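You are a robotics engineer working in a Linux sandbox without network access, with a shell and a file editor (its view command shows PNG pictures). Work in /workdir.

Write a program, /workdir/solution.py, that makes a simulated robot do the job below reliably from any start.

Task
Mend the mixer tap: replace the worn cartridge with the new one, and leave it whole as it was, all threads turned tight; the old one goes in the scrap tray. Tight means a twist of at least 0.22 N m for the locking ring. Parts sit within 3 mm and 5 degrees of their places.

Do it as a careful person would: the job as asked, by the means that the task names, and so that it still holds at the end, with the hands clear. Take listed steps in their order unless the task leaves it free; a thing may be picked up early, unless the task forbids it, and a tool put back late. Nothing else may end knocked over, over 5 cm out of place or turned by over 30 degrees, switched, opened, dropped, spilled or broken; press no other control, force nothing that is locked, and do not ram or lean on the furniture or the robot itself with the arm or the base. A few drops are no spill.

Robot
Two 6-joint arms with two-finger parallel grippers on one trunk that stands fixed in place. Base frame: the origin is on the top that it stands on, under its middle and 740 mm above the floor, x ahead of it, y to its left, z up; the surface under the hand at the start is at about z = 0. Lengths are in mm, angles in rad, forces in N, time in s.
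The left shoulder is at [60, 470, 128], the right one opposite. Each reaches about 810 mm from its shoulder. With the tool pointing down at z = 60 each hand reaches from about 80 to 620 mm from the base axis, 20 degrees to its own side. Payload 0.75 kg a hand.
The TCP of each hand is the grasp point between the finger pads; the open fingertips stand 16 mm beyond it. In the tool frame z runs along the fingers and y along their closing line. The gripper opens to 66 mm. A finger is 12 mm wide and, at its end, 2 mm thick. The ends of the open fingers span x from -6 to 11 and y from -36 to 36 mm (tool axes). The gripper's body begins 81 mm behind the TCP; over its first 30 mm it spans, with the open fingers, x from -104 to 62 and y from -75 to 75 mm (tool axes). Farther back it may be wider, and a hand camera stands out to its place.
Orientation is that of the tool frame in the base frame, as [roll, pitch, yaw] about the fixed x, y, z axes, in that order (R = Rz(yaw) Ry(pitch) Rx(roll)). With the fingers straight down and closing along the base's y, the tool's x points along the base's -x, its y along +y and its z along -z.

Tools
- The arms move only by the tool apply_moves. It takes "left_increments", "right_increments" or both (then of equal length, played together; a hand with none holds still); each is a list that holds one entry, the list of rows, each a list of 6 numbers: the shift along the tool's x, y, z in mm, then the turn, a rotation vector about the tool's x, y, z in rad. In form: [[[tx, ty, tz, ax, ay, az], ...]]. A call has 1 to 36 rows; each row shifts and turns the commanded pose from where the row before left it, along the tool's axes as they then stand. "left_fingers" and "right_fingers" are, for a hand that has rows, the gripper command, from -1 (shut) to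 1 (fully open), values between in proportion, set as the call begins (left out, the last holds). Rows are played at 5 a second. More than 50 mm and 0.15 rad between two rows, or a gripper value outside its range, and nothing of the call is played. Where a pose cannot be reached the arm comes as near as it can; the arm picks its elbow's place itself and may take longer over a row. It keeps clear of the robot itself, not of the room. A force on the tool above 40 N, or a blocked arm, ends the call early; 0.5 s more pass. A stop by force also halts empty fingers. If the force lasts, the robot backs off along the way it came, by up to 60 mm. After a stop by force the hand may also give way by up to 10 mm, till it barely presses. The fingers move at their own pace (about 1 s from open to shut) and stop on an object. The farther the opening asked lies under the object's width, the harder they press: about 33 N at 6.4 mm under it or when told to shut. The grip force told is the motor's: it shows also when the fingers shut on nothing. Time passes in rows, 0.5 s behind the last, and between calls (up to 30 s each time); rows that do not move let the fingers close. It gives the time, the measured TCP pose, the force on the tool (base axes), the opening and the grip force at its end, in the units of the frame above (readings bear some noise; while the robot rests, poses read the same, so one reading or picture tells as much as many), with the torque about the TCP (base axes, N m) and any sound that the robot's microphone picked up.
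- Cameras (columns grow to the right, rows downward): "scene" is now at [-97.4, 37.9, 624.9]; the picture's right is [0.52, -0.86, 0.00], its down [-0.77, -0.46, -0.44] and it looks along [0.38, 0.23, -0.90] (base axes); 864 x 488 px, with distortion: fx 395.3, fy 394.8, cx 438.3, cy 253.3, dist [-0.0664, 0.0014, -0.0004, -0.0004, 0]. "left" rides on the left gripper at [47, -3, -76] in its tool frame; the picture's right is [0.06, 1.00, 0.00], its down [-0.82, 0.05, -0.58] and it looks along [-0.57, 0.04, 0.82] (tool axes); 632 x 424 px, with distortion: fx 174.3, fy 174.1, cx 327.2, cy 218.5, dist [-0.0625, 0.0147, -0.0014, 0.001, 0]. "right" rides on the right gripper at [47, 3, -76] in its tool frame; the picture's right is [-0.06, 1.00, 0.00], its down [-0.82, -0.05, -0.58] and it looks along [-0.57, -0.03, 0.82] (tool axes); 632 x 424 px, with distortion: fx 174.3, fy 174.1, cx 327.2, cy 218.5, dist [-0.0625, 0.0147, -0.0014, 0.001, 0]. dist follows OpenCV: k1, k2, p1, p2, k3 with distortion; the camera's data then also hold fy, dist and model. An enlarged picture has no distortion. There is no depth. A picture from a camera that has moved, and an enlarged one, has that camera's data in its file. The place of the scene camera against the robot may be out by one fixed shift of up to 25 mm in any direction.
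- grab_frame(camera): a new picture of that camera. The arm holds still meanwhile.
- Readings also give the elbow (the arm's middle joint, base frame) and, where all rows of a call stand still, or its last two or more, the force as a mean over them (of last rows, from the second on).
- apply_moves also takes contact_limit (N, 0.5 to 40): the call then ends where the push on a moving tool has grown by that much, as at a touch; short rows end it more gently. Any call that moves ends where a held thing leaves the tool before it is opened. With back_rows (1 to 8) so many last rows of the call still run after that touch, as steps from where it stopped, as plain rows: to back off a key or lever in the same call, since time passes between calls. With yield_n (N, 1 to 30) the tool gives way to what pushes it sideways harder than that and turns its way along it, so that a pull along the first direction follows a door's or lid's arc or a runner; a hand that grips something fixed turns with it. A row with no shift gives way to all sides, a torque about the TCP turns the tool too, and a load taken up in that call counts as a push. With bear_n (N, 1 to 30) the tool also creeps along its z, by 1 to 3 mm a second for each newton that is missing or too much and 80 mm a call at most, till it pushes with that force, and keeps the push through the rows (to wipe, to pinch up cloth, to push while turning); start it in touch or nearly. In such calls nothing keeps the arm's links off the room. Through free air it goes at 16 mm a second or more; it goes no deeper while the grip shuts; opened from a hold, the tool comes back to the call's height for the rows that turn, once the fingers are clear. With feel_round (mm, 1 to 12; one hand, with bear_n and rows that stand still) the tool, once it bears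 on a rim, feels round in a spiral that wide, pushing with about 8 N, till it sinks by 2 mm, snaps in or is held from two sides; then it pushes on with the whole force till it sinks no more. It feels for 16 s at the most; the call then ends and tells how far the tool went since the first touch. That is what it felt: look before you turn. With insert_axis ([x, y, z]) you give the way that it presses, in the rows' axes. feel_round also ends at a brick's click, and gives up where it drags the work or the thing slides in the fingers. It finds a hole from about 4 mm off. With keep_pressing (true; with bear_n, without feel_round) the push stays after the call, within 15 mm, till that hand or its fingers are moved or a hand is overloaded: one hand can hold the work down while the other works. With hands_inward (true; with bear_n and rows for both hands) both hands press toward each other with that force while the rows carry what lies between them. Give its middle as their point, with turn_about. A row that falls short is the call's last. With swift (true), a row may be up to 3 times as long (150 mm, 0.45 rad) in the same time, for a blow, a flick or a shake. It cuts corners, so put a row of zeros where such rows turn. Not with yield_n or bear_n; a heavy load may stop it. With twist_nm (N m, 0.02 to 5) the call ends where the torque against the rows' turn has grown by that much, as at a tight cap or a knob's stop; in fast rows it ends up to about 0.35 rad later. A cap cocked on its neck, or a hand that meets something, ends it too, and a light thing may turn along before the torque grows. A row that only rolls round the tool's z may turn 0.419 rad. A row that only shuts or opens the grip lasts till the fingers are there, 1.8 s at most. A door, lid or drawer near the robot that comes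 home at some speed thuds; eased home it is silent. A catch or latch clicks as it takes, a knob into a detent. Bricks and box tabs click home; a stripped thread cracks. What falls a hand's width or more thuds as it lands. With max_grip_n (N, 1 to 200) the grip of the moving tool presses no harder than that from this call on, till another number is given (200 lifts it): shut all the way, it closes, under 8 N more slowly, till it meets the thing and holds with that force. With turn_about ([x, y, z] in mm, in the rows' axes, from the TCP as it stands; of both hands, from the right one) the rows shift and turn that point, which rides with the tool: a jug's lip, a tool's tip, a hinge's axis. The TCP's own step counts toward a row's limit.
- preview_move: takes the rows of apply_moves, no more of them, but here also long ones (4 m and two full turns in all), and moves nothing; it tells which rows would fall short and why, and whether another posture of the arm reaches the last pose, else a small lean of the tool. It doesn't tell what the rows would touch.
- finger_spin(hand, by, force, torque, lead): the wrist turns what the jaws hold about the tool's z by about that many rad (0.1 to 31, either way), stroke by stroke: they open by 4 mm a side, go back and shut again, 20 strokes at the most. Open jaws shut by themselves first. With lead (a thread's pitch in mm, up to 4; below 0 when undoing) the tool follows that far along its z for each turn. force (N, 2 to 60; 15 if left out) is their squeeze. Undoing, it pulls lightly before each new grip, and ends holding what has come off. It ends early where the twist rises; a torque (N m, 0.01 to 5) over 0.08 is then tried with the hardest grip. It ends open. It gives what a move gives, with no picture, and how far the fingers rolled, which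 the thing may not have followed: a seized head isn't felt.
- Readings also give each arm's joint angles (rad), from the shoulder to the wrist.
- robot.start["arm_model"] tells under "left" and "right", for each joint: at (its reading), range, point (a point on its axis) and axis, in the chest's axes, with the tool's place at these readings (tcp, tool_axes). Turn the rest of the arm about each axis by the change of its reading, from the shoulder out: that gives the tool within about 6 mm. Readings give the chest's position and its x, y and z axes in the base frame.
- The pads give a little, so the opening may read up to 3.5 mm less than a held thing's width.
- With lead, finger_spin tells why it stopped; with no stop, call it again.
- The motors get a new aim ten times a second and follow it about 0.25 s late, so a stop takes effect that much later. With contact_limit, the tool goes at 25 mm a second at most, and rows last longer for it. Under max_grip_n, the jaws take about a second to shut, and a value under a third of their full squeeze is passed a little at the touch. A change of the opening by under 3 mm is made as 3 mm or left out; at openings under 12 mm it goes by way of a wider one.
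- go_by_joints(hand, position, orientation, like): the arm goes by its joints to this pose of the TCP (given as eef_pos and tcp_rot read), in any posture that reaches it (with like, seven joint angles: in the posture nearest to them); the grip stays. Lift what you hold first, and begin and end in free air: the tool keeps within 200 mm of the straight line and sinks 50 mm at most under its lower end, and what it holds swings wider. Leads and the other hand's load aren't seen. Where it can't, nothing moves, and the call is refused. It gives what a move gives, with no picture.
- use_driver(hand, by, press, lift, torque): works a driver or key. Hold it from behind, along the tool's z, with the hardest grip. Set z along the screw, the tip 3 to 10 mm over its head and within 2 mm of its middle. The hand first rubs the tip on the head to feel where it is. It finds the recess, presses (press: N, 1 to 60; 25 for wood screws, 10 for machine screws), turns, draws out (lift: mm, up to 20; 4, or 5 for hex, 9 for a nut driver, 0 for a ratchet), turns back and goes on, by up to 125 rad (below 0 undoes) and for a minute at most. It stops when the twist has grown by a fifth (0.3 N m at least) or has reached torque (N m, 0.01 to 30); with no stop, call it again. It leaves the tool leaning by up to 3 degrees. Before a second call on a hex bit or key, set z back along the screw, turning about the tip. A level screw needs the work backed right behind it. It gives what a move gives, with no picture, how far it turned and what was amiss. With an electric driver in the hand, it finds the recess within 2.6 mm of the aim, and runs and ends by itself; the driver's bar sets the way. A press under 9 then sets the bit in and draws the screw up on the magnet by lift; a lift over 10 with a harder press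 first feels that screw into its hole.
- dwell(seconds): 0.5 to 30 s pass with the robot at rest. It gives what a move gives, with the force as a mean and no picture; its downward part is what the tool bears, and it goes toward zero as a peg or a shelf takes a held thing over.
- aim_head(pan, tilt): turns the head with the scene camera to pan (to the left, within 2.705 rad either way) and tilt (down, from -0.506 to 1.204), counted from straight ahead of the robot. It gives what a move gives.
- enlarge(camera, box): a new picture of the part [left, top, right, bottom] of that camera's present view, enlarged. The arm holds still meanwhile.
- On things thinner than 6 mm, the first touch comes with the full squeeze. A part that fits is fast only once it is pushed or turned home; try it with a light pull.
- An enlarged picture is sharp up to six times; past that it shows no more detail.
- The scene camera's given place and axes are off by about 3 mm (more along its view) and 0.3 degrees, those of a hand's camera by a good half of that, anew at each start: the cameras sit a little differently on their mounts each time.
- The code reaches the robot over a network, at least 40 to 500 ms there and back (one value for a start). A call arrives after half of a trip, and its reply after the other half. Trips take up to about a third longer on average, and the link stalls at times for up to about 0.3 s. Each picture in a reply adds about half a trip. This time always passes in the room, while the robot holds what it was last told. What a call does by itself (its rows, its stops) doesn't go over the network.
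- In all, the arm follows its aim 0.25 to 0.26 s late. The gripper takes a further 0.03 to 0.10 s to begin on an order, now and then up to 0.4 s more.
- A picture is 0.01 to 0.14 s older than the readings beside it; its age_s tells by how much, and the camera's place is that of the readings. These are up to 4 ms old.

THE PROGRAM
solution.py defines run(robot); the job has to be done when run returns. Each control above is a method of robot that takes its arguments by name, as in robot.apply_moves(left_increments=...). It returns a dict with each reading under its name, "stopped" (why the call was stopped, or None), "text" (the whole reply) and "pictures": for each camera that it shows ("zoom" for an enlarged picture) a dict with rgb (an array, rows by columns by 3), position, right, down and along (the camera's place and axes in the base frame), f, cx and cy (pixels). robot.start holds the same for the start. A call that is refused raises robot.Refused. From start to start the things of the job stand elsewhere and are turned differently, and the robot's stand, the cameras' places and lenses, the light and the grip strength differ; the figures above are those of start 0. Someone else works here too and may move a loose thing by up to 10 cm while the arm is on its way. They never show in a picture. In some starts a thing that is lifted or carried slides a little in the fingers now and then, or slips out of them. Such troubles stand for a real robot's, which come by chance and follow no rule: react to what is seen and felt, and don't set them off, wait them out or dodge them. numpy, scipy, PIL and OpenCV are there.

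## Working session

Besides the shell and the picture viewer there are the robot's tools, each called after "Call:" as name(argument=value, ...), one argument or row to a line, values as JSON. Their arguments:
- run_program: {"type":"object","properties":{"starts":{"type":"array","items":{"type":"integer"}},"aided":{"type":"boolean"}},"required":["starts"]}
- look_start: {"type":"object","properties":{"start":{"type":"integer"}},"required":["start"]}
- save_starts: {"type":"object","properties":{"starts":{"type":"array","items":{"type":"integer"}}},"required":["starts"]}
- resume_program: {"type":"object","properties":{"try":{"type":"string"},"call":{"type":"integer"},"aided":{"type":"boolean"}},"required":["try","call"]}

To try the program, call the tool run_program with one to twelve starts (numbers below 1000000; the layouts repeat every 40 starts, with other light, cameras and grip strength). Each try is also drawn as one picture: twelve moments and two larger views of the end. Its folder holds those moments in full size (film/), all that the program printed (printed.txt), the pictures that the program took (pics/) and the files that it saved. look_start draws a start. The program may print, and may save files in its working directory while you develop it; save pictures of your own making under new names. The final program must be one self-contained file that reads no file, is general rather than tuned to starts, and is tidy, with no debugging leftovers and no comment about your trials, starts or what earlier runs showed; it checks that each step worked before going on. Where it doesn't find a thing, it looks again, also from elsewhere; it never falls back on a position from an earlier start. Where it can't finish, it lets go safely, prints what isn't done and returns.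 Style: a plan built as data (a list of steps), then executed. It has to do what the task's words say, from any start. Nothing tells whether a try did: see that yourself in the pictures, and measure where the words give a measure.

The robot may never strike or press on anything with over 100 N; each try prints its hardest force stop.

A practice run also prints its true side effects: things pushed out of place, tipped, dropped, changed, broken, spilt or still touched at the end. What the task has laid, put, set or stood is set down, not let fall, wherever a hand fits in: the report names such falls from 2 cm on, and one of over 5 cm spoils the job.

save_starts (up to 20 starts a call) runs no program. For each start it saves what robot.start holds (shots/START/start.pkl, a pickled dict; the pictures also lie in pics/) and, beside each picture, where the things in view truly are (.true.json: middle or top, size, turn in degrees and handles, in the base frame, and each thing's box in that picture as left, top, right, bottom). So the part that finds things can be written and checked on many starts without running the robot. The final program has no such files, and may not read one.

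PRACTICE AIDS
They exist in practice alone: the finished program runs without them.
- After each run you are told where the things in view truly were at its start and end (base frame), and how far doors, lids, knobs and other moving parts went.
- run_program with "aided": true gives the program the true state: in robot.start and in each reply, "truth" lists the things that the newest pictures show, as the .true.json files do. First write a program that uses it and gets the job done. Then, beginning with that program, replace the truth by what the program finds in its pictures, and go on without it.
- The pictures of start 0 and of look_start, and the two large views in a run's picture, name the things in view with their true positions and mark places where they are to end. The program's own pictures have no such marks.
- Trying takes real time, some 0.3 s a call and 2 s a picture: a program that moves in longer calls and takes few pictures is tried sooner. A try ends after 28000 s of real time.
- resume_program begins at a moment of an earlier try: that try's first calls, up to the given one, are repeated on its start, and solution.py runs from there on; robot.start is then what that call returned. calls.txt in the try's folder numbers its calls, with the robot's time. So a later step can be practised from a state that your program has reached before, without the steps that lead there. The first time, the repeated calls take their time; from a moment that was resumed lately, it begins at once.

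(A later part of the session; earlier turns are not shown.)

```bash
cd /workdir; cat src/40_view* src/50_models* src/55_calib* src/57_parts*
```

```text
# ---------------------------------------------------------------- pictures

def stated_pose(picture):
    left, _, right = np.linalg.svd(np.column_stack([picture[axis] for axis in ("right", "down", "along")]))
    return frame(picture["position"], left @ right)


class View:
    """A picture with its lens and the pose of its camera."""

    def __init__(self, picture, pose):
        self.rgb, self.pose, self.angles = picture["rgb"], pose, None
        self.focal = np.array([picture["f"], picture.get("fy", picture["f"])])
        self.centre = np.array([picture["cx"], picture["cy"]])
        self.distortion = np.array(picture.get("dist", np.zeros(5)), float)
        self.size = np.array(self.rgb.shape[1::-1])
        self.covered = np.zeros(self.rgb.shape[:2], np.uint8)       # by the fingers
        self.colours = None

    def pixels(self, points, camera=None):
        """Where points appear; those behind or far beside the camera land outside the picture."""
        local = placed(inverse(self.pose if camera is None else camera), points)
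        depth = np.maximum(local[..., 2], 1e-3)
        x, y = local[..., 0] / depth, local[..., 1] / depth
        k1, k2, p1, p2, _ = self.distortion
        square = np.minimum(x * x + y * y, 6)
        gain = 1 + k1 * square + k2 * square * square
        bent = np.stack([x * gain + 2 * p1 * x * y + p2 * (square + 2 * x * x),
                         y * gain + p1 * (square + 2 * y * y) + 2 * p2 * x * y], -1)
        return np.clip(self.centre + self.focal * bent, -1e4, 1e4)

    def on_level(self, pixels, height):
        """The points of a level plane that these pixels show."""
        flat = ((np.reshape(pixels, (-1, 1, 2)) - self.centre) / self.focal).astype(float)
        flat = cv2.undistortPoints(flat, np.eye(3), self.distortion)[:, 0]
        rays = np.column_stack([flat, np.ones(len(flat))]) @ self.pose[:3, :3].T
        return self.pose[:3, 3] + rays * ((height - self.pose[2, 3]) / np.minimum(rays[:, 2:], -1e-3))

    def box_round(self, points):
        pixels = np.clip(self.pixels(points), 0, self.size)
        low, high = pixels.min(0), pixels.max(0)
        half = self.size / 2 * np.clip(((high - low + 8) / self.size).max(), 1 / 6, 1)
        middle = np.clip((low + high) / 2, half, self.size - half)
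        return [int(round(edge)) for edge in np.r_[middle - half, middle + half]]

    def read(self, image, points):
        """The values of an image at the places where points appear; NaN outside it."""
        return sample(image, self.pixels(points))

    def cover(self, points):
        """Count the outline round these points as covered."""
        cv2.fillConvexPoly(self.covered, cv2.convexHull(self.pixels(points).round().astype(np.int32)), 1)

    def table_colour(self):
        """The log colour of the table top, which serves as the white balance."""
        log = log_colour(self.rgb)
        red, yellow = log[..., 0] - log[..., 1], log[..., 1] - log[..., 2]
        likely = (log[..., 1] > 4.1) & (yellow > 0.16) & (yellow < 0.6) & (self.rgb.max(2) < 250)
        votes, reds, yellows = np.histogram2d(red[likely], yellow[likely], [60, 44], [[0, 0.6], [0.16, 0.6]],
                                              weights=(np.exp(log[..., 1]) * yellow)[likely] ** 2)
        row, column = np.unravel_index(gaussian_filter(votes, 2).argmax(), votes.shape)
        alike = likely & (np.hypot(red - reds[row], yellow - yellows[column]) < 0.06)
        if alike.sum() < 500:
            raise Trouble("the table top is not in sight")
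        return np.median(log[alike], axis=0)


def log_colour(rgb):
    return np.log(cv2.GaussianBlur(rgb.astype(np.float32), (0, 0), 0.8) + 4)


class Colours:
    """How much redder, yellower and lighter than the table top each pixel is, and what it may show."""

    def __init__(self, rgb, wood):
        log = log_colour(rgb) - wood
        self.warmth = rgb.astype(np.float32) / np.exp(wood) @ [1, 0, -0.72]
        self.redness, self.yellowness, self.light = log[..., 0] - log[..., 1], log[..., 1] - log[..., 2], log[..., 1]
        self.dark = self.light < -1.1
        self.blue = (self.redness + self.yellowness < -0.85) & (self.light > -1.8)
        self.not_blue = ~self.blue
        self.red = (self.redness > 0.35) & (self.yellowness < 0.1) & (log[..., 0] > -1.2)
        self.brass = (self.yellowness > 0.28) & (self.redness < 0.4) & (self.light > -2.4)
        self.grey = (self.yellowness < -0.13) & ~self.blue & ~self.red
        self.wood = ~(self.dark | self.blue | self.red | self.brass | self.grey)


def sample(image, pixels):
    return map_coordinates(image.astype(np.float32, copy=False), [pixels[..., 1], pixels[..., 0]], order=1, cval=np.nan)


class Plan:
    """A grid over a level plane, for maps seen from above."""

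    def __init__(self, middle, reach, cell, height):
        axis = np.arange(-reach, reach + cell / 2, cell)
        x, y = np.meshgrid(axis + middle[0], axis + middle[1])
        self.points, self.cell = np.dstack([x, y, np.full(x.shape, float(height))]), cell

    def map(self, view, image):
        return np.nan_to_num(view.read(image, self.points)).astype(np.float32)

    def rectangle(self, half, yaw, reach):
        """A stencil of a rectangle turned by yaw, in a square of the given reach."""
        axis = np.arange(-(reach // self.cell), reach // self.cell + 1) * self.cell
        x, y = np.meshgrid(axis, axis)
        along, across = x * np.cos(yaw) + y * np.sin(yaw), y * np.cos(yaw) - x * np.sin(yaw)
        return ((np.abs(along) < half[0]) & (np.abs(across) < half[1])).astype(np.float32)

    def best_rectangle(self, inside, outside, half, band, yaws):
        """The pose and score of the rectangle with the most of one map in it and of the other round it."""
        best, reach = (None, -np.inf), length(np.add(half, band))
        for yaw in yaws:
            core = self.rectangle(half, yaw, reach)
            rim = self.rectangle(np.add(half, band), yaw, reach) - core
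            score = sum(cv2.filter2D(image, -1, stencil / stencil.sum(), borderType=cv2.BORDER_CONSTANT)
                        for image, stencil in ((inside, core), (outside, rim)))
            if score.max() > best[1]:
                best = upright(self.points[np.unravel_index(score.argmax(), score.shape)], yaw), score.max()
        return best


class Edges:
    """Points on the edges of a model, each with the edge's direction, matched to a picture."""

    def __init__(self, view, camera, points, tangents, channels, reach, least, signed=False):
        """camera is the camera's pose in the model's frame. Looks for the strongest step within reach pixels.

        With signed, only a rise of the one channel toward the right of the edge's direction counts.
        """
        centres = view.pixels(points, camera)
        along = unit(view.pixels(points + 0.1 * tangents, camera) - centres)
        normals = np.column_stack([-along[:, 1], along[:, 0]])
        offsets = np.arange(-reach - 4, reach + 4.01, 0.5)
        lines = centres[:, None] + offsets[:, None] * normals[:, None]
        profiles = np.array([sum(sample(channel, lines + side * along[:, None]) for side in (-2.5, -0.8, 0.8, 2.5)) / 4
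                             for channel in channels])
        slopes = gaussian_filter1d(np.nan_to_num(profiles), 2.4, axis=2, order=1) * 6
        strength = (slopes[0] if signed else np.sqrt((slopes ** 2).sum(0)))[:, 7:-7]
        offsets, rows = offsets[7:-7], np.arange(len(points))
        peaks = (strength[:, 1:-1] >= strength[:, :-2]) & (strength[:, 1:-1] >= strength[:, 2:])
        worth = peaks * np.minimum(strength[:, 1:-1], 4 * least + 0.1 * strength[:, 1:-1])
        best = 1 + (worth * (1 - 0.6 * np.abs(offsets[1:-1]) / reach)).argmax(1)
        before, peak, after = (strength[rows, best + side] for side in (-1, 0, 1))
        fine = 0.25 * (before - after) / np.minimum(before - 2 * peak + after, -1e-6)
        self.inside = np.isfinite(profiles).all((0, 2))
        self.found = self.inside & (peak > least) & peaks[rows, best - 1]
        self.view, self.points, self.normals = view, points[self.found], normals[self.found]
        self.targets = (centres + (offsets[best] + fine)[:, None] * normals)[self.found]

    def misses(self, camera):
        """How far, in pixels, each matched point lies from its edge."""
        return ((self.view.pixels(self.points, camera) - self.targets) * self.normals).sum(1)


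class Spot:
    """A point of a model matched to a pixel. It counts as much as many points on edges."""

    def __init__(self, view, point, pixel):
        self.view, self.point, self.pixel = view, point, pixel

    def misses(self, camera):
        return np.tile((self.view.pixels(self.point, camera) - self.pixel) / 3, 120)


def robust_fit(misses, values, spread, scale, rounds=5):
    """The values, about spread away from zero, that make the misses least. Misses beyond scale count little."""
    for _ in range(rounds):
        now = misses(values)
        slopes = np.array([misses(values + step) - now for step in np.diag(spread * 1e-4)]) / 1e-4
        weighted = slopes * 0.2 / (scale ** 2 + now ** 2)
        values = values - spread * np.linalg.solve(weighted @ slopes.T + np.eye(len(values)), weighted @ now + values / spread)
    return values


def polyline(corners, spacing):
    """Points along a chain of straight edges, clear of the corners, and their directions."""
    points, tangents = [], []
    for start, end in zip(np.array(corners[:-1], float), np.array(corners[1:], float)):
        count = max(2, int(length(end - start) / spacing))
        points.append(start + (end - start) * ((np.arange(count) + 1) / (count + 1))[:, None])
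        tangents.append(np.tile(unit(end - start), (count, 1)))
    return np.vstack(points), np.vstack(tangents)


# ---------------------------------------------------------------- shapes

BLOCK = np.array([84.1, 74.1])      # half sizes of the stone block, along and across the spout
BLOCK_TOP = 40.0
HUB_TOP = 191.0                     # with the hot and cold mark on it
MARK_PITCH = 5.3                    # from the middle of the red square to that of the blue one
NO_EDGES = (np.zeros((0, 3)), np.zeros((0, 3)))


def finger_outline(width, beyond=(22, 30)):
    """The corners of the outline of each fingertip as the hand camera sees it, in the tool frame."""
    outer, inner = beyond
    one = np.array([[8.3 + 0.21 * outer, 2 + 0.41 * outer, FINGERTIP - outer], [8.3, 2, FINGERTIP], [8.3, 0, FINGERTIP],
                    [-1.35, 0, FINGERTIP], [-1.35 - 0.17 * inner, 0, FINGERTIP - inner]]) + [0, width / 2, 0]
    return one, one[::-1] * [1, -1, 1]


def finger_edges(width):
    return lines(1.0, *(corners[k:k + 2] for corners in finger_outline(width) for k in (0, 2, 3)))


def finger_mask(view, hand):
    """The pixels that the fingers cover, with a margin."""
    mask = np.zeros(view.rgb.shape[:2], np.uint8)
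    for corners, side in zip(finger_outline(hand.width, (60, 80)), (1, -1)):
        ring = np.vstack([corners, [10, side * 90, -60]])
        points = np.vstack([np.linspace(a, b, 12) for a, b in zip(ring, np.roll(ring, -1, 0))])
        cv2.fillPoly(mask, [view.pixels(points, hand.mount).round().astype(np.int32)], 1)
    size = 2 * int(view.focal[0] / 130) + 3
    return cv2.dilate(mask, np.ones((size, size), np.uint8))


def balls(start, end, radius):
    """A rod as a row of balls: x, y, z and radius."""
    centres = np.linspace(start, end, int(length(np.subtract(end, start)) / 8) + 2)
    return np.column_stack([centres, np.full(len(centres), float(radius))])


def balls_at(pose, local):
    return np.column_stack([placed(pose, local[:, :3]), local[:, 3]])


def circles(*sizes):
    """Points on level circles, given by radius and height, and their directions."""
    rings = [(radius, height, angle) for radius, height in sizes
             for angle in np.linspace(0, 2 * np.pi, int(2 * radius) + 24, endpoint=False)]
    radius, height, angle = np.array(rings).T
    cos, sin = np.cos(angle), np.sin(angle)
    return np.column_stack([radius * cos, radius * sin, height]), np.column_stack([-sin, cos, 0 * cos])


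def lines(spacing, *chains):
    return joined(*(polyline(corners, spacing) for corners in chains))


def flank_lines(eye, drums):
    """The straight outlines of drums (radius, foot, top) as seen from an eye."""
    chains = []
    for radius, foot, top in drums:
        for side in (1, -1) if length(eye[:2]) > radius else ():
            angle = np.arctan2(eye[1], eye[0]) + side * np.arccos(radius / length(eye[:2]))
            chains.append([[radius * np.cos(angle), radius * np.sin(angle), z] for z in (foot, top)])
    return lines(1.0, *chains)


def joined(*edges):
    return tuple(np.vstack(part) for part in zip(NO_EDGES, *edges))


def hidden(points, eye, drums):
    """Which points lie behind one of the drums (radius, foot, top) as seen from an eye above them."""
    covered = np.zeros(len(points), bool)
    for radius, foot, top in drums:
        slope = (eye - points)[:, :2] / (eye - points)[:, 2:]
        nearest = points[:, 2] - (points[:, :2] * slope).sum(1) / np.maximum((slope ** 2).sum(1), 1e-9)
        height = np.clip(nearest, np.maximum(foot, points[:, 2]), top)
        covered |= (points[:, 2] < top) & (length(points[:, :2] + slope * (height - points[:, 2])[:, None]) < radius)
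    return covered


# ---------------------------------------------------------------- the tap and the arm's errors

def find_block(view):
    """The tap's place and long axis from a picture of the whole table, or None."""
    colours = view.colours
    size = max(1.0, view.focal[0] / 130)
    rough = cv2.GaussianBlur(np.abs(colours.light - cv2.GaussianBlur(colours.light, (0, 0), 1.5 * size)), (0, 0), 1.5 * size)
    mean = cv2.GaussianBlur(colours.light, (0, 0), 2 * size)
    stone = colours.grey * np.clip(rough / 0.15, 0, 1) * np.clip((0.1 - mean) / 0.3, 0, 1) * (mean > -1.25)
    plan = Plan([250, 0], 560, 5, BLOCK_TOP)
    pose, score = plan.best_rectangle(plan.map(view, stone), 0.7 * plan.map(view, colours.wood), BLOCK, 25,
                                      np.radians(np.arange(0, 180, 10)))
    return at_height(pose, 0) if score > 1.0 else None


def blobs(mask, least=4):
    """The connected parts of a mask, as arrays of pixels, largest first."""
    count, labels, stats, _ = cv2.connectedComponentsWithStats(mask.astype(np.uint8))
    order = [k for k in 1 + np.argsort(-stats[1:, 4]) if stats[k, 4] >= least][:40]
    return [np.argwhere(labels == k)[:, ::-1].astype(float) for k in order]


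def find_mark(view, near, reach):
    """The pixels of the red and of the blue square on the lever's hub near a point, or None."""
    colours, spots = view.colours, []
    for mask in (colours.red, colours.redness + colours.yellowness < -0.7):
        spots.append([])
        for blob in blobs(mask):
            ground = view.on_level(blob, near[2])
            size = ground.std(0)
            if length(ground.mean(0) - near) < reach and 0.8 < size[:2].min() and size.max() < 3.5:
                spots[-1].append((blob.mean(0), ground.mean(0)))
    pairs = [(abs(length(hot[1] - cold[1]) - MARK_PITCH), hot[0], cold[0]) for hot in spots[0] for cold in spots[1]]
    best = min(pairs, key=lambda pair: pair[0], default=None)
    return np.array(best[1:]) if best is not None and best[0] < 2.5 else None


def mark_pose(view, mark, height):
    """The pose of the mark, with x along the lever."""
    hot, cold = view.on_level(mark, height)
    return upright((hot + cold) / 2, np.arctan2(*(cold - hot)[1::-1]) - np.pi / 2)


class Calibration:
    """Finds the arm's zero errors, its camera's true mount and the tap's pose in one fit.

    The landmarks are the fingertips, the edges of the block and the hot and cold mark on the lever.
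    """

    SPREAD = np.array([0.004, 0.004, 0.05, 0.05, 0.07] + [2.0] * 3 + [0.003] * 3 + [100.0, 100.0, 1.0, 3.0])

    def __init__(self, hand):
        self.hand, self.values, self.origin = hand, np.zeros(15), np.eye(4)
        self.fingers, self.sights = [], []

    def _chain(self, values):
        return self.hand.chain.corrected(np.r_[0, values[:5]], values[14])

    def _mount(self, values):
        return frame(values[5:8]) @ self.hand.stated_mount @ frame([0, 0, 0], rotation(values[8:11]))

    def _tap(self, values):
        return self.origin @ upright([*values[11:13], 0], values[13])

    def _camera(self, view, values):
        """The camera's pose in the tap's frame."""
        return inverse(self._tap(values)) @ self._chain(values).forward(view.angles) @ self._mount(values)

    @property
    def tap(self):
        return self._tap(self.values)

    def _fit(self, scale):
        def misses(values):
            parts = [edges.misses(self._mount(values)) for edges in self.fingers]
            for sight in self.sights:
                camera = self._camera(sight["view"], values)
                parts += [edges.misses(camera) for edges in sight["edges"]]
            return np.concatenate(parts)
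        self.values = robust_fit(misses, self.values, self.SPREAD, scale)
        self.hand.true, self.hand.mount, self.hand.measured = self._chain(self.values), self._mount(self.values), True

    def add_fingers(self, view):
        """True if the fingertips were seen clearly."""
        light = np.log(view.rgb.mean(2, dtype=np.float32) + 20)
        points, tangents = finger_edges(self.hand.width)
        for reach in (11, 5, 2, 1):
            self.fingers = [Edges(view, self._mount(self.values), points, tangents, [light],
                                  reach * view.focal[0] / 174, 0.15, signed=True)]
            self._fit(reach / 2 + 0.3)
        return np.sum(np.abs(self.fingers[0].misses(self.hand.mount)) < 1.2) > 0.6 * len(points)

    def _match(self, sight, reach):
        view = sight["view"]
        camera = self._camera(view, self.values)
        corners = np.column_stack([BLOCK * [[1, 1], [-1, 1], [-1, -1], [1, -1], [1, 1]], np.full(5, BLOCK_TOP)])
        points, tangents = polyline(corners, 4.0)
        clear = (sample(view.covered, view.pixels(points, camera)) == 0) & ~hidden(points, camera[:3, 3], [(27, BLOCK_TOP, HUB_TOP)])
        sight["edges"] = [Edges(view, camera, points[clear], tangents[clear], [view.colours.warmth], reach, 0.06, signed=True),
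                          sight["mark"]]

    def add_tap(self, view):
        """Add a picture from above the whole tap. False if it does not show the tap."""
        mark = find_mark(view, placed(self.tap, [0, 0, HUB_TOP]), 55 if not self.sights else 15)
        if mark is None:
            return False
        if not self.sights:
            lever = mark_pose(view, mark, HUB_TOP)
            plan = Plan(lever[:3, 3], 160, 2, BLOCK_TOP)
            seen = plan.map(view, 1.0 - view.covered)
            stone, table = (seen * (plan.map(view, image) - 0.5) for image in (view.colours.grey, view.colours.wood))
            pose, score = plan.best_rectangle(stone, table, BLOCK, 16, yaw_of(lever) + np.radians(np.arange(-14, 15, 2)))
            if score < 0.4:
                return False
            self.origin = at_height(pose, 0)
        sight = {"view": view, "mark": Spot(view, [0, 0, HUB_TOP], mark.mean(0))}
        self.sights.append(sight)
        sight["edges"] = [sight["mark"]]
        if len(self.sights) > 1:
            self._fit(4)
        for reach in (30, 12, 6, 3):
            for each in self.sights if reach < 10 else [sight]:
                self._match(each, reach)
            self._fit(reach / 4)
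        return True

    def agreeing(self):
        """In how many pictures both the block's edges and the mark lie where the fit puts them."""
        cameras = [self._camera(sight["view"], self.values) for sight in self.sights]
        return sum(np.sum(np.abs(sight["edges"][0].misses(camera)) < 1.5) > 35 and np.abs(sight["mark"].misses(camera)).max() < 1
                   for sight, camera in zip(self.sights, cameras))


# ---------------------------------------------------------------- the parts

class Part:
    """A part of the tap: where it sits, how it looks and how it is held.

    seat is the height of its foot on the tap and clear the lift that frees it from there.
    grip is the height at which it is held, and width what the fingers then read.
    drums are its solid pieces, circles and lines its edges, flanks the drums whose sides stand out
    against the ground, and faces circles on it with the colour they have.
    """

    tilt_cost = 150                 # room, in mm per rad, that has to be gained by a slanting grip
    grip_yaws = np.radians(np.arange(0, 360, 15))
    lines, flanks = NO_EDGES, []

    def __init__(self, name):
        self.name = name
        self.balls = balls([0, 0, self.radius / 2], [0, 0, max(self.height - self.radius, self.radius / 2)], self.radius + 2)

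    def grip_at(self, pose, yaw, tilt=0.0):
        """The tool's pose for holding the part where it stands; yaw is counted from the part's own."""
        return pose @ pointing_down([0, 0, self.grip], yaw) @ frame([0, 0, 0], rotation([0, tilt, 0]))

    def tinted(self, view, pose):
        """Whether what stands at this pose has the part's tint, where a part of the same shape has another."""
        return True

    def blindness(self, yaw):
        """From 0 to 1, how badly the hand camera sees which way the part is turned in such a grip."""
        return 0.0

    def above(self, grip, gap):
        """The tool drawn back from a grip till the fingertips are that far over the part."""
        return backed(grip, self.height - self.grip + FINGERTIP + gap)

    def bounds(self, pose, margin):
        """Points round the part, for enlarging a picture."""
        return placed(pose, np.vstack([around([0, 0, z], radius + margin) for radius, *ends in self.drums for z in ends]))


class Lever(Part):
    seat, height, radius, clear = 155, 45, 22.5, 34
    grip, width, opening, grip_yaws = 23, 43.2, 64, [np.pi, 0]
    drums = [(20.3, 0, 34.9)]
    circles = circles((20.6, 35))
    lines = lines(0.65, *([[x, side * y, 36.1] for x, y in [(-3.05, 0.3), (3.05, 0.3), (3.05, 5), (-3.05, 5), (-3.05, 0.3)]]
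                          for side in (1, -1)))
    faces = {"grey": [(10, 35), (17, 35)]}

    def __init__(self, name):
        super().__init__(name)
        self.balls = np.vstack([self.balls, balls([20, 0, 32], [92, 0, 40], 11)])


class Ring(Part):
    seat, height, radius, clear = 129, 25, 26.6, 60
    grip, width, opening = 21.5, 52, 66
    drums = [(26.3, 0, 22.6)]
    circles = circles((26.6, 0), (26.6, 22.7), (24.1, 25.2), (12.5, 25.2))
    faces = {"brass": [(18, 25.2), (25.4, 24), (26.6, 12)]}


class Cartridge(Part):
    seat, height, radius, clear = 112, 68, 20.5, 44
    grip, width, opening, tilt_cost = 60, 20.5, 40, 25
    drums = [(17.2, 0, 36.9), (10.7, 37, 48.9), (4.7, 49, 66.4)]
    flanks = [(17.5, 14, 36), (4.9, 51, 66)]
    lines = lines(0.6, *([[x, side * y, 28] for x, y in [(-3.5, 17.4), (-3.5, 20.75), (3.5, 20.75), (3.5, 17.4)]]
                         for side in (1, -1)))

    def __init__(self, name, colour, band):
        super().__init__(name)
        self.circles = circles((17.5, band), (17.5, 37), (16.5, 38), (11.05, 38), (11.05, 49), (10, 50),
                               (4.9, 50), (4.9, 66.5), (3.5, 68))
        self.faces = {colour: [(14, 38)], "brass": [(3.5, 54), (3.5, 61), (3.5, 67)]}

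    def tinted(self, view, pose):
        shoulder = circles((14, 38))[0]
        shoulder = shoulder[~hidden(shoulder, (inverse(pose) @ view.pose)[:3, 3], self.drums)]
        tint = np.nanmedian(view.read(view.colours.redness + view.colours.yellowness, placed(pose, shoulder)))
        return tint < -0.55 if "blue" in self.faces else tint > -0.45

    def blindness(self, yaw):
        return np.cos(yaw) ** 2


MARK = np.array([[0, 0, HUB_TOP - Lever.seat]])
LEVER, RING = Lever("lever"), Ring("locking ring")
WORN, NEW = Cartridge("worn cartridge", "not_blue", 1), Cartridge("new cartridge", "blue", 12.5)
```

```bash
cd /workdir; cat src/58_match* src/60_table*
```

```text
# ---------------------------------------------------------------- finding parts in pictures

GOOD_FIT = 0.58                     # the share of a part's outline that has to show in a picture


def nudged(pose, values):
    """A pose shifted and turned along its own axes."""
    return pose @ frame(values[:3], rotation(values[3:]))


def span(reach, step):
    return np.arange(-int(reach / step), int(reach / step) + 1) * step


def lattice(*axes):
    return np.stack(np.meshgrid(*axes), -1).reshape(-1, len(axes))


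def moved(pose, shifts, turns, pivot):
    """Copies of a pose, each turned about a point and shifted."""
    poses = np.tile(pose, (len(shifts), 1, 1))
    turns = Rotation.from_rotvec(turns).as_matrix()
    poses[:, :3, :3] = turns @ pose[:3, :3]
    poses[:, :3, 3] = pivot + turns @ (pose[:3, 3] - pivot) + shifts
    return poses


class Match:
    """Lays the outline of a part over a picture."""

    def __init__(self, view, part):
        self.view, self.part = view, part
        self.mark = None            # the pixels of the lever's hot and cold mark
        log = np.log(view.rgb.astype(np.float32) + 12)
        self.channels = [log[..., 1], 1.5 * (log[..., 0] - log[..., 1]), 1.5 * (log[..., 1] - log[..., 2])]

    def grain(self, pose):
        """The size of a pixel at the part."""
        return length(placed(pose, [0, 0, self.part.height / 2]) - self.view.pose[:3, 3]) / self.view.focal[0]

    def _facing(self, pose, edges):
        """Those of the points, with their directions, that the part itself does not hide."""
        clear = ~hidden(edges[0], (inverse(pose) @ self.view.pose)[:3, 3], self.part.drums)
        return edges[0][clear], edges[1][clear]

    def _round_edges(self, pose):
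        return joined(self.part.circles, flank_lines((inverse(pose) @ self.view.pose)[:3, 3], self.part.flanks))

    def _visible(self, pose, edges):
        points, tangents = self._facing(pose, edges)
        clear = self.view.read(self.view.covered, placed(pose, points)) == 0
        return points[clear], tangents[clear]

    def _steps(self, blur):
        """The squares and the product of the picture's slopes along its rows and columns."""
        smooth = [cv2.GaussianBlur(channel, (0, 0), blur) for channel in self.channels]
        down, right = np.array([np.gradient(channel) for channel in smooth]).transpose(1, 0, 2, 3) * 2.5 * blur
        steps = np.dstack([(right * right).sum(0), (right * down).sum(0), (down * down).sum(0)])
        steps[self.view.covered > 0] = steps[[0, -1]] = steps[:, [0, -1]] = 0
        return steps

    def _worth(self, steps, points, tangents):
        """For each point, from -1 to 1, how well the picture shows an edge that runs its way."""
        pixels = self.view.pixels(points)
        x, y = np.moveaxis(unit(self.view.pixels(points + 0.1 * tangents) - pixels), -1, 0)
        column, row = np.moveaxis(np.clip(pixels.round().astype(int), 0, self.view.size - 1), -1, 0)
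        xx, xy, yy = np.moveaxis(steps[row, column], -1, 0)
        across, along = np.sqrt(np.abs([xx * y * y - 2 * xy * x * y + yy * x * x, xx * x * x + 2 * xy * x * y + yy * y * y]))
        return (across - along) / (across + along + 0.15)

    def roundness(self, pose, poses, step):
        """How well the round edges fit at each of these poses, which lie near pose and about step apart."""
        points, tangents = (values[::3] for values in self._facing(pose, self._round_edges(pose)))
        steps = self._steps(max(1.0, 0.5 * step / self.grain(pose)))
        return np.concatenate([self._worth(steps, each_placed(batch, points), tangents @ batch[:, :3, :3].swapaxes(1, 2)).mean(1)
                               for batch in np.array_split(poses, len(poses) // 2000 + 1)])

    def likeness(self, pose, poses):
        """For each of these poses near pose, the share of the part's least fitting face that has its colour."""
        eye, shares = (inverse(pose) @ self.view.pose)[:3, 3], []
        for colour, sizes in self.part.faces.items():
            points = circles(*sizes)[0][::4]
            points = points[~hidden(points, eye, [drum for drum in self.part.drums if drum[1] > sizes[0][1] - 2])]
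            pixels = self.view.pixels(each_placed(poses, points))
            open_to_view = sample(self.view.covered, pixels) == 0
            right = open_to_view & (sample(getattr(self.view.colours, colour), pixels) > 0.5)
            shares.append(right.sum(1) / np.maximum(open_to_view.sum(1), 0.3 * len(points)))
        return np.min(shares, axis=0)

    def best_place(self, pose, axes, reaches):
        """The pose at which the round edges fit best, searched from coarse to fine.

        The reaches are: along the first and the second of the axes, along the line of sight, and round the second axis.
        """
        middle, units = placed(pose, [0, 0, 0.7 * self.part.height]), np.array([1, 1, 2.5, 0.035])
        ways = np.array([axes[:3, 0], axes[:3, 1], unit(middle - self.view.pose[:3, 3])])
        values = lattice(*(span(reach, 2) for reach in reaches / units))
        for step in (2, 1, 0.5):
            poses = moved(pose, (values * units)[:, :3] @ ways, (values * units)[:, 3:] * ways[1], middle)
            scores = self.roundness(pose, poses, step) + 0.4 * self.likeness(pose, poses)
            if self.mark is not None:
                off = length(self.view.pixels(each_placed(poses, MARK))[:, 0] - self.mark.mean(0))
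                scores -= 0.2 * off * self.grain(pose) / step
            near = lattice(*([-0.5, 0, 0.5] if reach else [0] for reach in reaches)) * step
            values = np.unique((values[np.argsort(-scores)[:50], None] + near).reshape(-1, 4), axis=0)
        return poses[scores.argmax()]

    def best_turn(self, pose, reach, doubt=0.0):
        """The pose turned about its axis so that the straight edges fit best."""
        if self.mark is not None:
            seen = mark_pose(self.view, self.mark, placed(pose, MARK)[0, 2])
            return pose @ upright([0, 0, 0], yaw_of(seen) - yaw_of(pose))
        steps, best = self._steps(max(1.0, 0.25 / self.grain(pose))), (-np.inf, pose)
        for yaw in span(reach, 0.02) if len(self.part.lines[0]) else []:
            turned = pose @ upright([0, 0, 0], yaw)
            points, tangents = self._visible(turned, self.part.lines)
            worth = self._worth(steps, placed(turned, points), tangents @ turned[:3, :3].T).sum() / np.sqrt(len(points) + 10)
            best = max(best, (worth - doubt * abs(yaw), turned), key=lambda option: option[0])
        return best[1]

    def refine(self, pose, spread):
        """The pose that fits best, about spread away along the part's axes, and the share of the outline that it explains."""
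        def misses(values):
            return edges.misses(inverse(nudged(pose, values)) @ self.view.pose)

        values = np.zeros(6)
        outline = joined(self._round_edges(pose), self.part.lines)
        for reach in np.maximum(np.array([1.0, 0.6, 0.4]) / self.grain(pose), 2).round():
            points, tangents = self._visible(nudged(pose, values), outline)
            if len(points) < 50:
                return pose, 0.0
            edges = Edges(self.view, inverse(nudged(pose, values)) @ self.view.pose, points, tangents, self.channels, reach, 0.06)
            values = robust_fit(misses, values, np.array(spread, float), reach / 3)
        return nudged(pose, values), np.sum(np.abs(misses(values)) < max(1.0, 0.25 / self.grain(pose))) / len(points)

    def candidates(self, near, reach, count):
        """The places within reach of a pose that look most like the part standing there."""
        step = max(2.5, 2 * self.grain(near))
        shifts = lattice(span(reach, step), span(reach, step), [0])
        poses = moved(near, shifts, 0 * shifts, 0)
        scores = self.likeness(near, poses) + 1.5 * self.roundness(near, poses, step)
        for _ in range(count):
            best = poses[scores.argmax()]
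            scores[length(poses[:, :3, 3] - best[:3, 3]) < 25] = -np.inf
            yield best

    def standing(self, pose, reach, rise, lean=0.01):
        """The part's pose if it stands upright within reach of this one and within rise of its height; else None."""
        if self.part is LEVER:
            top = placed(pose, MARK)[0]
            self.mark = find_mark(self.view, top, reach + rise + 15)
            if self.mark is None:
                return None
            pose, reach = frame(mark_pose(self.view, self.mark, top[2])[:3, 3] - top) @ pose, 1
        pose = self.best_place(pose, np.eye(4), [reach, reach, 1.2 * rise, 0])
        pose, share = self.refine(self.best_turn(pose, np.pi / 2), [3, 3, 3, lean, lean, 0.1])
        return pose if share > GOOD_FIT and self.part.tinted(self.view, pose) else None

    def in_fingers(self, tool, held):
        """The part's pose if the fingers hold it about like this; it may have slid and swung between them."""
        pose = tool @ held
        if self.part is LEVER:
            self.mark = find_mark(self.view, placed(pose, MARK)[0], 25)
        poses = [pose, self.best_place(pose, tool, [14, 2, 15, 0.36])]
        turn = 0.3 * (self.part.blindness(yaw_of(held)) < 0.7)
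        fits = [self.refine(self.best_turn(pose, turn, 5), [3, 3, 3, 0.03, 0.03, 0.05]) for pose in poses]
        pose, share = max(fits, key=lambda fit: fit[1])
        return pose if share > GOOD_FIT else None


# ---------------------------------------------------------------- keeping clear

TAP_BALLS = np.vstack([balls([0, 0, 60], [0, 0, 165], 26), balls([0, 0, 75], [192, 0, 124], 12),
                       balls([192, 0, 124], [192, 0, 102], 11)]
                      + [balls([-65, y, 20], [65, y, 20], 26) for y in range(-55, 56, 22)])
POST_BALLS = np.vstack([balls([0, 0, 0], [0, 0, 35], 45), balls([0, 0, 40], [-160, 0, 560], 30)])
TRAY = np.array([70.0, 50.0])       # half sizes
TRAY_FLOOR, TRAY_RIM = 4.0, 24.0


def clearance(tool, opening, obstacles):
    """The least gap between the obstacles and the hand, on its way along its axis to this pose."""
    x, y, z = placed(inverse(tool), obstacles[:, :3]).T
    back = np.clip(FINGERTIP - z, 0, 97)
    fingers = [np.maximum(-2 - 0.17 * back - x, x - 9 - 0.21 * back), np.abs(y) - opening / 2 - 3 - 0.41 * back, z - FINGERTIP]
    body = [np.maximum(-104 - x, x - 62), np.abs(y) - 75, z + 81]
    camera = [np.abs(x - 47) - 20, np.abs(y) - 22, z + 58]
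    boxes = np.array([fingers, body, camera]).transpose(0, 2, 1)
    return (length(np.maximum(boxes, 0)) + np.minimum(boxes.max(2), 0) - obstacles[:, 3]).min()


def rod_clearance(middle, direction, radius, obstacles):
    """The least gap between the obstacles and a thing that is drawn away in this direction."""
    offsets = obstacles[:, :3] - middle
    return (length(offsets - np.maximum(offsets @ direction, 0)[:, None] * direction) - obstacles[:, 3] - radius).min()


class Table:
    """Where the table top is bare, and how high the unknown things on it may stand."""

    def __init__(self, view, tap):
        self.plan, self.bare = Plan([250, 0], 650, 5, 0), 0
        self.update(view)
        low = cv2.dilate(self.plan.map(view, view.colours.red | view.colours.blue), np.ones((7, 7))) > 0.5
        near_tap = np.all(np.abs(placed(inverse(tap), self.plan.points)[..., :2]) < BLOCK + 30, axis=2)
        regions = cv2.connectedComponents(((self.bare > 0) | low | near_tap).astype(np.uint8))[1]
        unknown = (regions != regions[near_tap][0]).astype(np.uint8)
        height = np.minimum(2.75 * cv2.distanceTransform(unknown, cv2.DIST_L2, 5) * self.plan.cell, 270)
        slopes = (height > 40) & (cv2.erode(height, np.ones((5, 5))) < 270)
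        tops = np.dstack([self.plan.points[..., :2], height, np.full(height.shape, 4.0)])
        self.unknown = tops[::2, ::2][slopes[::2, ::2]]
        self.fixed = np.vstack([self.unknown, POST_BALLS, balls_at(tap, TAP_BALLS)])

    def update(self, view):
        """Take in a new picture. Where an arm hides the table, what was seen before holds."""
        arm = cv2.erode(self.plan.map(view, view.colours.dark | view.colours.grey), np.ones((11, 11)))
        arm = cv2.dilate(arm, np.ones((25, 25))) > 0.5
        bare = ((self.plan.map(view, view.colours.wood) > 0.5) | arm & (self.bare > 0)).astype(np.uint8)
        self.bare = cv2.distanceTransform(cv2.morphologyEx(bare, cv2.MORPH_CLOSE, np.ones((5, 5))), cv2.DIST_L2, 5) * self.plan.cell

    def room(self, places):
        """How far these places are from the nearest spot that is not bare table."""
        return np.nan_to_num(sample(self.bare, (places[..., :2] - self.plan.points[0, 0, :2]) / self.plan.cell))

    def passable(self, start, end):
        """Whether a thing can be carried straight from one place to the other."""
        tall = self.unknown[self.unknown[:, 2] > 140, :2]
        return all(length(tall - place).min(initial=1e3) > 70 for place in np.linspace(start[:2], end[:2], 15))


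def find_tray(view, near, reach):
    """The pose of the red tray within reach of a pose, or None. The picture may show only a part of it."""
    red = (view.colours.redness > 0.27) & (view.colours.yellowness < 0.12) & (view.covered == 0)
    for blob in blobs(red, 150)[:4]:
        plan = Plan(np.median(view.on_level(blob[::7], TRAY_RIM), axis=0), 170, 3, TRAY_RIM)
        votes = plan.map(view, (1.0 - view.covered) * (2.0 * red - 1))
        pose, _ = plan.best_rectangle(votes, -0.6 * votes, TRAY, 15, np.radians(np.arange(0, 180, 5)))
        inside = votes[np.all(np.abs(placed(inverse(pose), plan.points)[..., :2]) < TRAY, axis=2)]
        if np.sum(inside > 0) > 0.8 * max(np.sum(inside != 0), 0.3 * len(inside)) and length((pose - near)[:2, 3]) < reach:
            return at_height(pose, TRAY_FLOOR)
    return None
```

```bash
cd /workdir; sed -n 1,330p src/70_job*
```

```text
# ---------------------------------------------------------------- the job

TRAVEL = 232.0                      # height of the tool between places
TILTS = [0.0, 0.17, -0.17, 0.34, -0.34, 0.5, -0.5]
PITCH = 2.0 / (2 * np.pi)           # of the ring's thread, per rad
THREAD = 6.0                        # the ring's way from the start of the thread to its seat
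STROKE = 2.7                        # the last joint turns this far to either side on the ring
TIGHT = 0.48                        # N m as read: 0.22, the wrist's own friction and a margin
HEAD_AIMS = [(0.1, 1.12), (0.6, 1.0), (-0.5, 1.0)]


class Job:
    def __init__(self, robot):
        self.head = Head(robot)
        self.hands = [Hand(robot, side) for side in ("left", "right")]
        self.hand = None            # the one that works at the tap
        self.tap = self.table = self.tray = None
        self.places = {}            # where the parts that are off the tap were last seen

    def seat(self, part):
        return raised(self.tap, part.seat)

    def other(self, hand):
        return self.hands[hand is self.hands[0]]

    # -- looking

    def spot(self, eye, part, near, reach):
        """The pose of a part that stands within reach of a place, as one camera sees it from where it is; or None."""
        rise, lean = (9, 0.01) if eye is self.hand else (24, 0.05)
        whole = eye.look() if reach > 150 else eye.look(part.bounds(near, reach))
        for guess in Match(whole, part).candidates(near, reach, 3):
            pose = Match(eye.look(part.bounds(guess, 25)), part).standing(guess, 8, rise, lean)
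            if pose is not None:
                return pose
        return None

    def lookouts(self, hand, part):
        """Poses of the hand from which a part may be seen, each with a place and a reach to search."""
        if part in self.places:
            near = self.places[part]
            for grip in islice(self.grips(hand, part, near), 1):
                yield backed(grip, TRAVEL - 20 - grip[2, 3]), at_height(near, 0), 125
        seen = self.spot(self.head, part, self.tap, 450)
        places = [pose[:3, 3] for pose in (seen, self.places.get(part)) if pose is not None]
        for place in places + [self.tap[:3, 3], *around(self.tap[:3, 3], 200)[::2]]:
            toward = place[:2] - hand.chain.shoulder
            nearest = hand.chain.shoulder + unit(toward) * np.clip(length(toward), 230, 520)
            for wrist in (np.pi - 0.3, 1, -1):
                tool = pointing_down([*nearest, TRAVEL], hand.yaw_for(nearest, wrist))
                if clearance(tool, 66, self.table.fixed) > 10 and length(nearest - POST) > 150:
                    yield tool, upright([*place[:2], 0]), 220
        for wrist in (0, 2.1, -2.1):
            yield pointing_down([*self.tap[:2, 3], TRAVEL], hand.yaw_for(self.tap[:2, 3], wrist)), raised(self.tap, BLOCK_TOP), 90

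    def search(self, hand, part):
        for tool, near, reach in self.lookouts(hand, part):
            hand.travel(tool, TRAVEL)
            pose = self.spot(hand, part, near, reach)
            if pose is not None:
                self.places[part] = pose if hand is self.hand or near[2, 3] > 0 else hand.level_by(pose)
                return
        raise Trouble("the %s is not to be found" % part.name)

    def see_on_tap(self, part, wrist=None):
        """The pose of a part on the tap in the frame of its seat, or None. With a wrist angle, the hand goes there first."""
        hand, seat = self.hand, self.seat(part)
        for change in (0, 1.0):
            if wrist is not None or change:
                wrist = hand.angles[5] if wrist is None else wrist
                tool = part.grip_at(seat, self.yaw_on_tap(wrist - change * np.sign(wrist + 0.01)))
                hand.travel(part.above(tool, 12), TRAVEL if length((hand.tool - seat)[:2, 3]) > 15 else 0)
            pose = Match(hand.look(part.bounds(raised(seat, 8), 18)), part).standing(raised(seat, 9), 3, 15)
            if pose is not None:
                return inverse(seat) @ pose
        return None

    def is_on_tap(self, part):
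        """Whether a part is on the tap. If it left the fingers there, this is looked at."""
        if part not in self.places:
            return True
        if self.hand.part is part or length((self.places[part] - self.tap)[:2, 3]) > 40:
            return False
        self.use(self.hand)
        self.hand.fingers(part.opening)
        self.hand.travel(pointing_down([*self.tap[:2, 3], TRAVEL + 5], self.hand.yaw_for(self.tap[:2, 3], 0)), TRAVEL)
        if self.see_on_tap(part) is None:
            return False
        del self.places[part]
        return True

    def is_seated(self, part, play):
        """Whether a part is seen on the tap, the right way round and no more than play over its seat."""
        seen = self.see_on_tap(part, None if length((self.hand.tool - self.tap)[:2, 3]) < 15 else 0)
        if seen is None:
            self.places[part] = self.tap
            return False
        return seen[2, 3] < play and (part is not LEVER or abs(yaw_of(seen)) < 0.065)

    def check_hold(self, hand):
        """Measure how the part lies in the fingers now. False if that cannot be seen."""
        part = hand.part
        for margin in (12, 30):
            pose = Match(hand.look(part.bounds(hand.tool @ hand.held, margin)), part).in_fingers(hand.tool, hand.held)
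            if pose is not None:
                hand.held = inverse(hand.tool) @ pose
                return True
            if hand.fingers(0) < 4:
                raise Trouble("the %s slipped out" % part.name)
        return False

    def see_tray(self, eye):
        view = eye.look()
        if eye is not self.head and eye.part is not None:
            view.cover(eye.part.bounds(eye.tool @ eye.held, 4))
        tray = find_tray(view, self.tap, 600) if self.tray is None else find_tray(view, self.tray, 160)
        self.tray = self.tray if tray is None else tray
        return tray is not None

    def search_tray(self):
        if self.see_tray(self.head):
            return True
        for aim in HEAD_AIMS[::-1]:
            self.head.aim(*aim)
            if self.see_tray(self.head):
                break
        self.head.aim(*HEAD_AIMS[0])
        return self.tray is not None

    # -- choosing

    def obstacles(self, but):
        loose = [balls_at(pose, part.balls) for part, pose in self.places.items() if part is not but]
        return np.vstack([self.table.fixed, *loose])

    def grips(self, hand, part, pose):
        """The tool poses in which the hand can take a part from where it stands, the best first."""
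        obstacles, found = self.obstacles(part), []
        obstacles = obstacles[(length(obstacles[:, :2] - pose[:2, 3]) < 260) & (obstacles[:, 2] > pose[2, 3] - 15)]
        obstacles = np.vstack([obstacles, [0, 0, -1e3, 0]])
        for tilt in TILTS:
            for yaw in part.grip_yaws:
                grip = part.grip_at(pose, yaw, tilt)
                gap = min(clearance(grip, part.opening, obstacles), 22,
                          10 + rod_clearance(placed(pose, [0, 0, 2 * part.radius]), -grip[:3, 2], part.radius, obstacles))
                wrist = wrapped(yaw_of(grip) - hand.yaw_for(grip[:2, 3], 0))
                if gap > 0 and abs(wrist) < 2.95:
                    found.append((gap - part.tilt_cost * abs(tilt) - abs(wrist) - 6 * part.blindness(yaw), grip))
        found.sort(key=lambda option: -option[0])
        return (grip for _, grip in found if hand.reaches(grip) and hand.reaches(backed(grip, 45)))

    def can_take(self, hand, part):
        return next(self.grips(hand, part, self.places[part]), None) is not None

    def parking(self, part, hands):
        """Free places on the table that these hands reach, the best first."""
        self.table.update(self.head.look())
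        places = self.table.plan.points[::4, ::4].reshape(-1, 3)
        room = np.minimum(self.table.room(places), cKDTree(self.obstacles(part)[:, :2]).query(places[:, :2])[0] - 25)
        score = np.minimum(room, 95) - 0.1 * length(places - self.tap[:3, 3]) - 0.3 * np.maximum(200 - length(places[:, :2] - POST), 0)
        for hand in hands:
            distance = length(places[:, :2] - hand.chain.shoulder)
            score -= 0.2 * np.maximum(distance - 430, 0) + 1e3 * ((distance < 220) | (distance > 560) | (room < 45))
        return (places[k] for k in np.argsort(-score)[:60] if score[k] > -500 and self.table.passable(places[k], self.tap[:3, 3]))

    def tray_places(self):
        """Places on the tray's floor, from its middle outward."""
        return placed(self.tray, sorted(([x, y, 0] for x in span(30, 15) for y in span(12, 12)), key=length))

    def in_tray(self, pose, margin):
        return bool(np.all(np.abs((inverse(self.tray) @ pose)[:2, 3]) < TRAY - margin))

    def stance(self, hand, part, held, places):
        """The best pose for standing a part, held like this, at the first of these places that has room for it."""
        obstacles = self.obstacles(part)
        nearest = cKDTree(obstacles[:, :2])
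        for least, place in product((12, 3), places):
            found = []
            for wrist in np.arange(-2.4, 2.5, 0.4):
                pose = upright(place, hand.yaw_for(place, wrist) - yaw_of(inverse(held)))
                tool, own = pose @ inverse(held), balls_at(pose, part.balls)
                gap = min(clearance(tool, part.opening, obstacles), rod_clearance(place, [0, 0, 1], part.radius, obstacles) + 4, 40)
                if place[2] == 0:
                    gap = min(gap, (self.table.room(own) - own[:, 3]).min(), (nearest.query(own[:, :2])[0] - own[:, 3] - 25).min())
                if gap > least and hand.reaches(tool) and hand.reaches(raised(tool, 35)):
                    found.append((gap - 2 * abs(wrist - hand.angles[5]) - abs(wrist), pose))
            if found:
                return max(found, key=lambda option: option[0])[1]
        return None

    def yaw_on_tap(self, wrist):
        """The tool's yaw against the tap when the last joint stands at wrist."""
        return self.hand.yaw_for(self.tap[:2, 3], wrist) - yaw_of(self.tap)

    # -- handling

    def withdraw(self, hand):
        if length((hand.home - hand.tool)[:3, 3]) > 60:
            hand.travel(hand.home, TRAVEL + 10)

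    def use(self, hand):
        """Get a hand ready for work, with the other one out of its way."""
        self.withdraw(self.other(hand))
        if not hand.measured:
            Calibration(hand).add_fingers(hand.look(finger_edges(hand.width)[0]))

    def grasp(self, hand, part, pose, grip):
        """From just above a part at a pose, go down to a grip and shut the fingers."""
        hand.settle(part.above(grip, 8), 0.8)
        if hand.lower(grip, 4, slanting=True):
            if hand.tool[2, 3] > grip[2, 3] + 5:
                raise Trouble("the fingers met something at the %s" % part.name)
            grip = at_height(grip, hand.tool[2, 3] + 2)
        for _ in range(4):
            hand.settle(grip, 0.8, 1.3)
            excess = hand.fingers(0) - part.width
            if abs(excess) < 2.5:
                hand.held = inverse(hand.tool) @ pose
                return
            if hand.width < 4:
                break
            hand.fingers(part.opening)
            grip = backed(grip, 2 * np.sign(excess))        # the parts are wider toward the foot
        raise Trouble("the fingers missed the %s" % part.name)

    def let_go(self, hand, part):
        hand.fingers(part.opening)
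        hand.part = None
        hand.move(part.above(hand.tool, 12), 6)

    def carry(self, hand, pose):
        """Take the carried part to a pose, and see there how it lies in the fingers."""
        hand.travel(pose @ inverse(hand.held), TRAVEL + max(0, hand.held[2, 3] - 62))
        return self.check_hold(hand)

    def set_down(self, hand, pose):
        """Stand the carried part, which hangs over a pose, there."""
        part = hand.part
        hand.move(raised(pose, 12) @ inverse(hand.held), 6)
        hand.settle(raised(pose, 10) @ inverse(hand.held), 1.5, 3)
        if not hand.lower(raised(pose, -12) @ inverse(hand.held), 2) or (hand.tool @ hand.held)[2, 3] > pose[2, 3] + 8:
            raise Trouble("the %s did not come down on its foot" % part.name)
        hand.press(0)
        self.places[part] = upright([*(hand.tool @ hand.held)[:2, 3], pose[2, 3]], yaw_of(hand.tool @ hand.held))
        self.let_go(hand, part)

    def put_aside(self, hand, hands):
        pose = self.stance(hand, hand.part, hand.held, self.parking(hand.part, hands))
        if pose is None:
            raise Trouble("there is no room for the %s" % hand.part.name)
        self.carry(hand, raised(pose, 30))
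        self.set_down(hand, pose)

    def pick(self, hand, part):
        """Find a part and lift it. False if it has to be looked for again or stands out of this hand's reach."""
        self.use(hand)
        hand.fingers(part.opening)
        self.search(hand, part)
        pose = self.places[part]
        grip = next(self.grips(hand, part, pose), None)
        if grip is None:
            return False
        high = backed(grip, TRAVEL - 20 - grip[2, 3])
        hand.travel(high, 0 if length((high - hand.tool)[:2, 3]) < 20 else TRAVEL)
        hand.move(part.above(grip, 16))
        seen = Match(hand.look(part.bounds(pose, 18)), part).standing(pose, 9, 6, 0.01 if hand is self.hand else 0.03)
        if seen is None:
            hand.move(high)
            return False
        self.places[part] = seen
        turn = wrapped(yaw_of(seen) - yaw_of(pose)) if part is LEVER else 0
        self.grasp(hand, part, seen, upright(seen[:3, 3], turn) @ frame(-pose[:3, 3]) @ grip)
        hand.part = part
        hand.move(backed(hand.tool, 8), 3)
        hand.move(backed(hand.tool, 30 if abs(grip[2, 2]) > 0.995 else 110))
        self.check_hold(hand)
        return True

    def fetch(self, hand, part):
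        """Get a part into this hand from wherever it is, by way of the other hand if need be."""
        other = self.other(hand)
        for _ in range(8):
            if hand.part is part:
                return
            if other.part is part:
                self.put_aside(other, self.hands)
            elif self.is_on_tap(part):
                self.take_off(part)
            elif not self.can_take(hand, part) and self.can_take(other, part):
                self.pick(other, part)
            else:
                self.pick(hand, part)
        raise Trouble("the %s cannot be picked up" % part.name)

    def grip_on_tap(self, part, wrist):
        """Take hold of a part on the tap, with the last joint as near to wrist as may be. Gives its height over its seat."""
        hand = self.hand
        self.use(hand)
        hand.fingers(part.opening)

        def wrist_for(yaw):
            """The wrist angle that suits the part when it is turned by yaw."""
            return wrist if part is RING else wrist + wrapped(yaw - self.yaw_on_tap(wrist), np.pi)

        seen = self.see_on_tap(part, wrist_for(0))
        if seen is None:
            raise Trouble("the %s is not to be seen on the tap" % part.name)
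        pose = self.seat(part) @ upright([0, 0, seen[2, 3]], yaw_of(seen))
        grip = part.grip_at(at_height(self.tap, pose[2, 3]), self.yaw_on_tap(wrist_for(yaw_of(seen))))
        if length(difference(part.above(grip, 12), hand.tool)[3:]) > 0.1:
            hand.travel(part.above(grip, 12), 0)
        self.grasp(hand, part, pose, grip)
        return seen[2, 3]

    def take_new_hold(self, wrist, rise):
        """Open, swing the last joint round and take hold of the ring, which stands that far over its seat, again."""
        hand, pose = self.hand, raised(self.seat(RING), rise)
        hand.press(0)
        hand.fingers(RING.opening)
        hand.roll(hand.angles[5] - wrist, pace=0.41)
        hand.settle(RING.grip_at(pose, self.yaw_on_tap(wrist)), 1.0, 2.0)
        if abs(hand.fingers(0) - RING.width) > 3:
            raise Trouble("the fingers missed the locking ring")
        hand.held = inverse(hand.tool) @ pose

    def pull_loose(self, part):
        hand = self.hand
        self.grip_on_tap(part, 0)
        level = hand.tool[2, 3]
        for force in np.arange(1, 30, 1.5):
```

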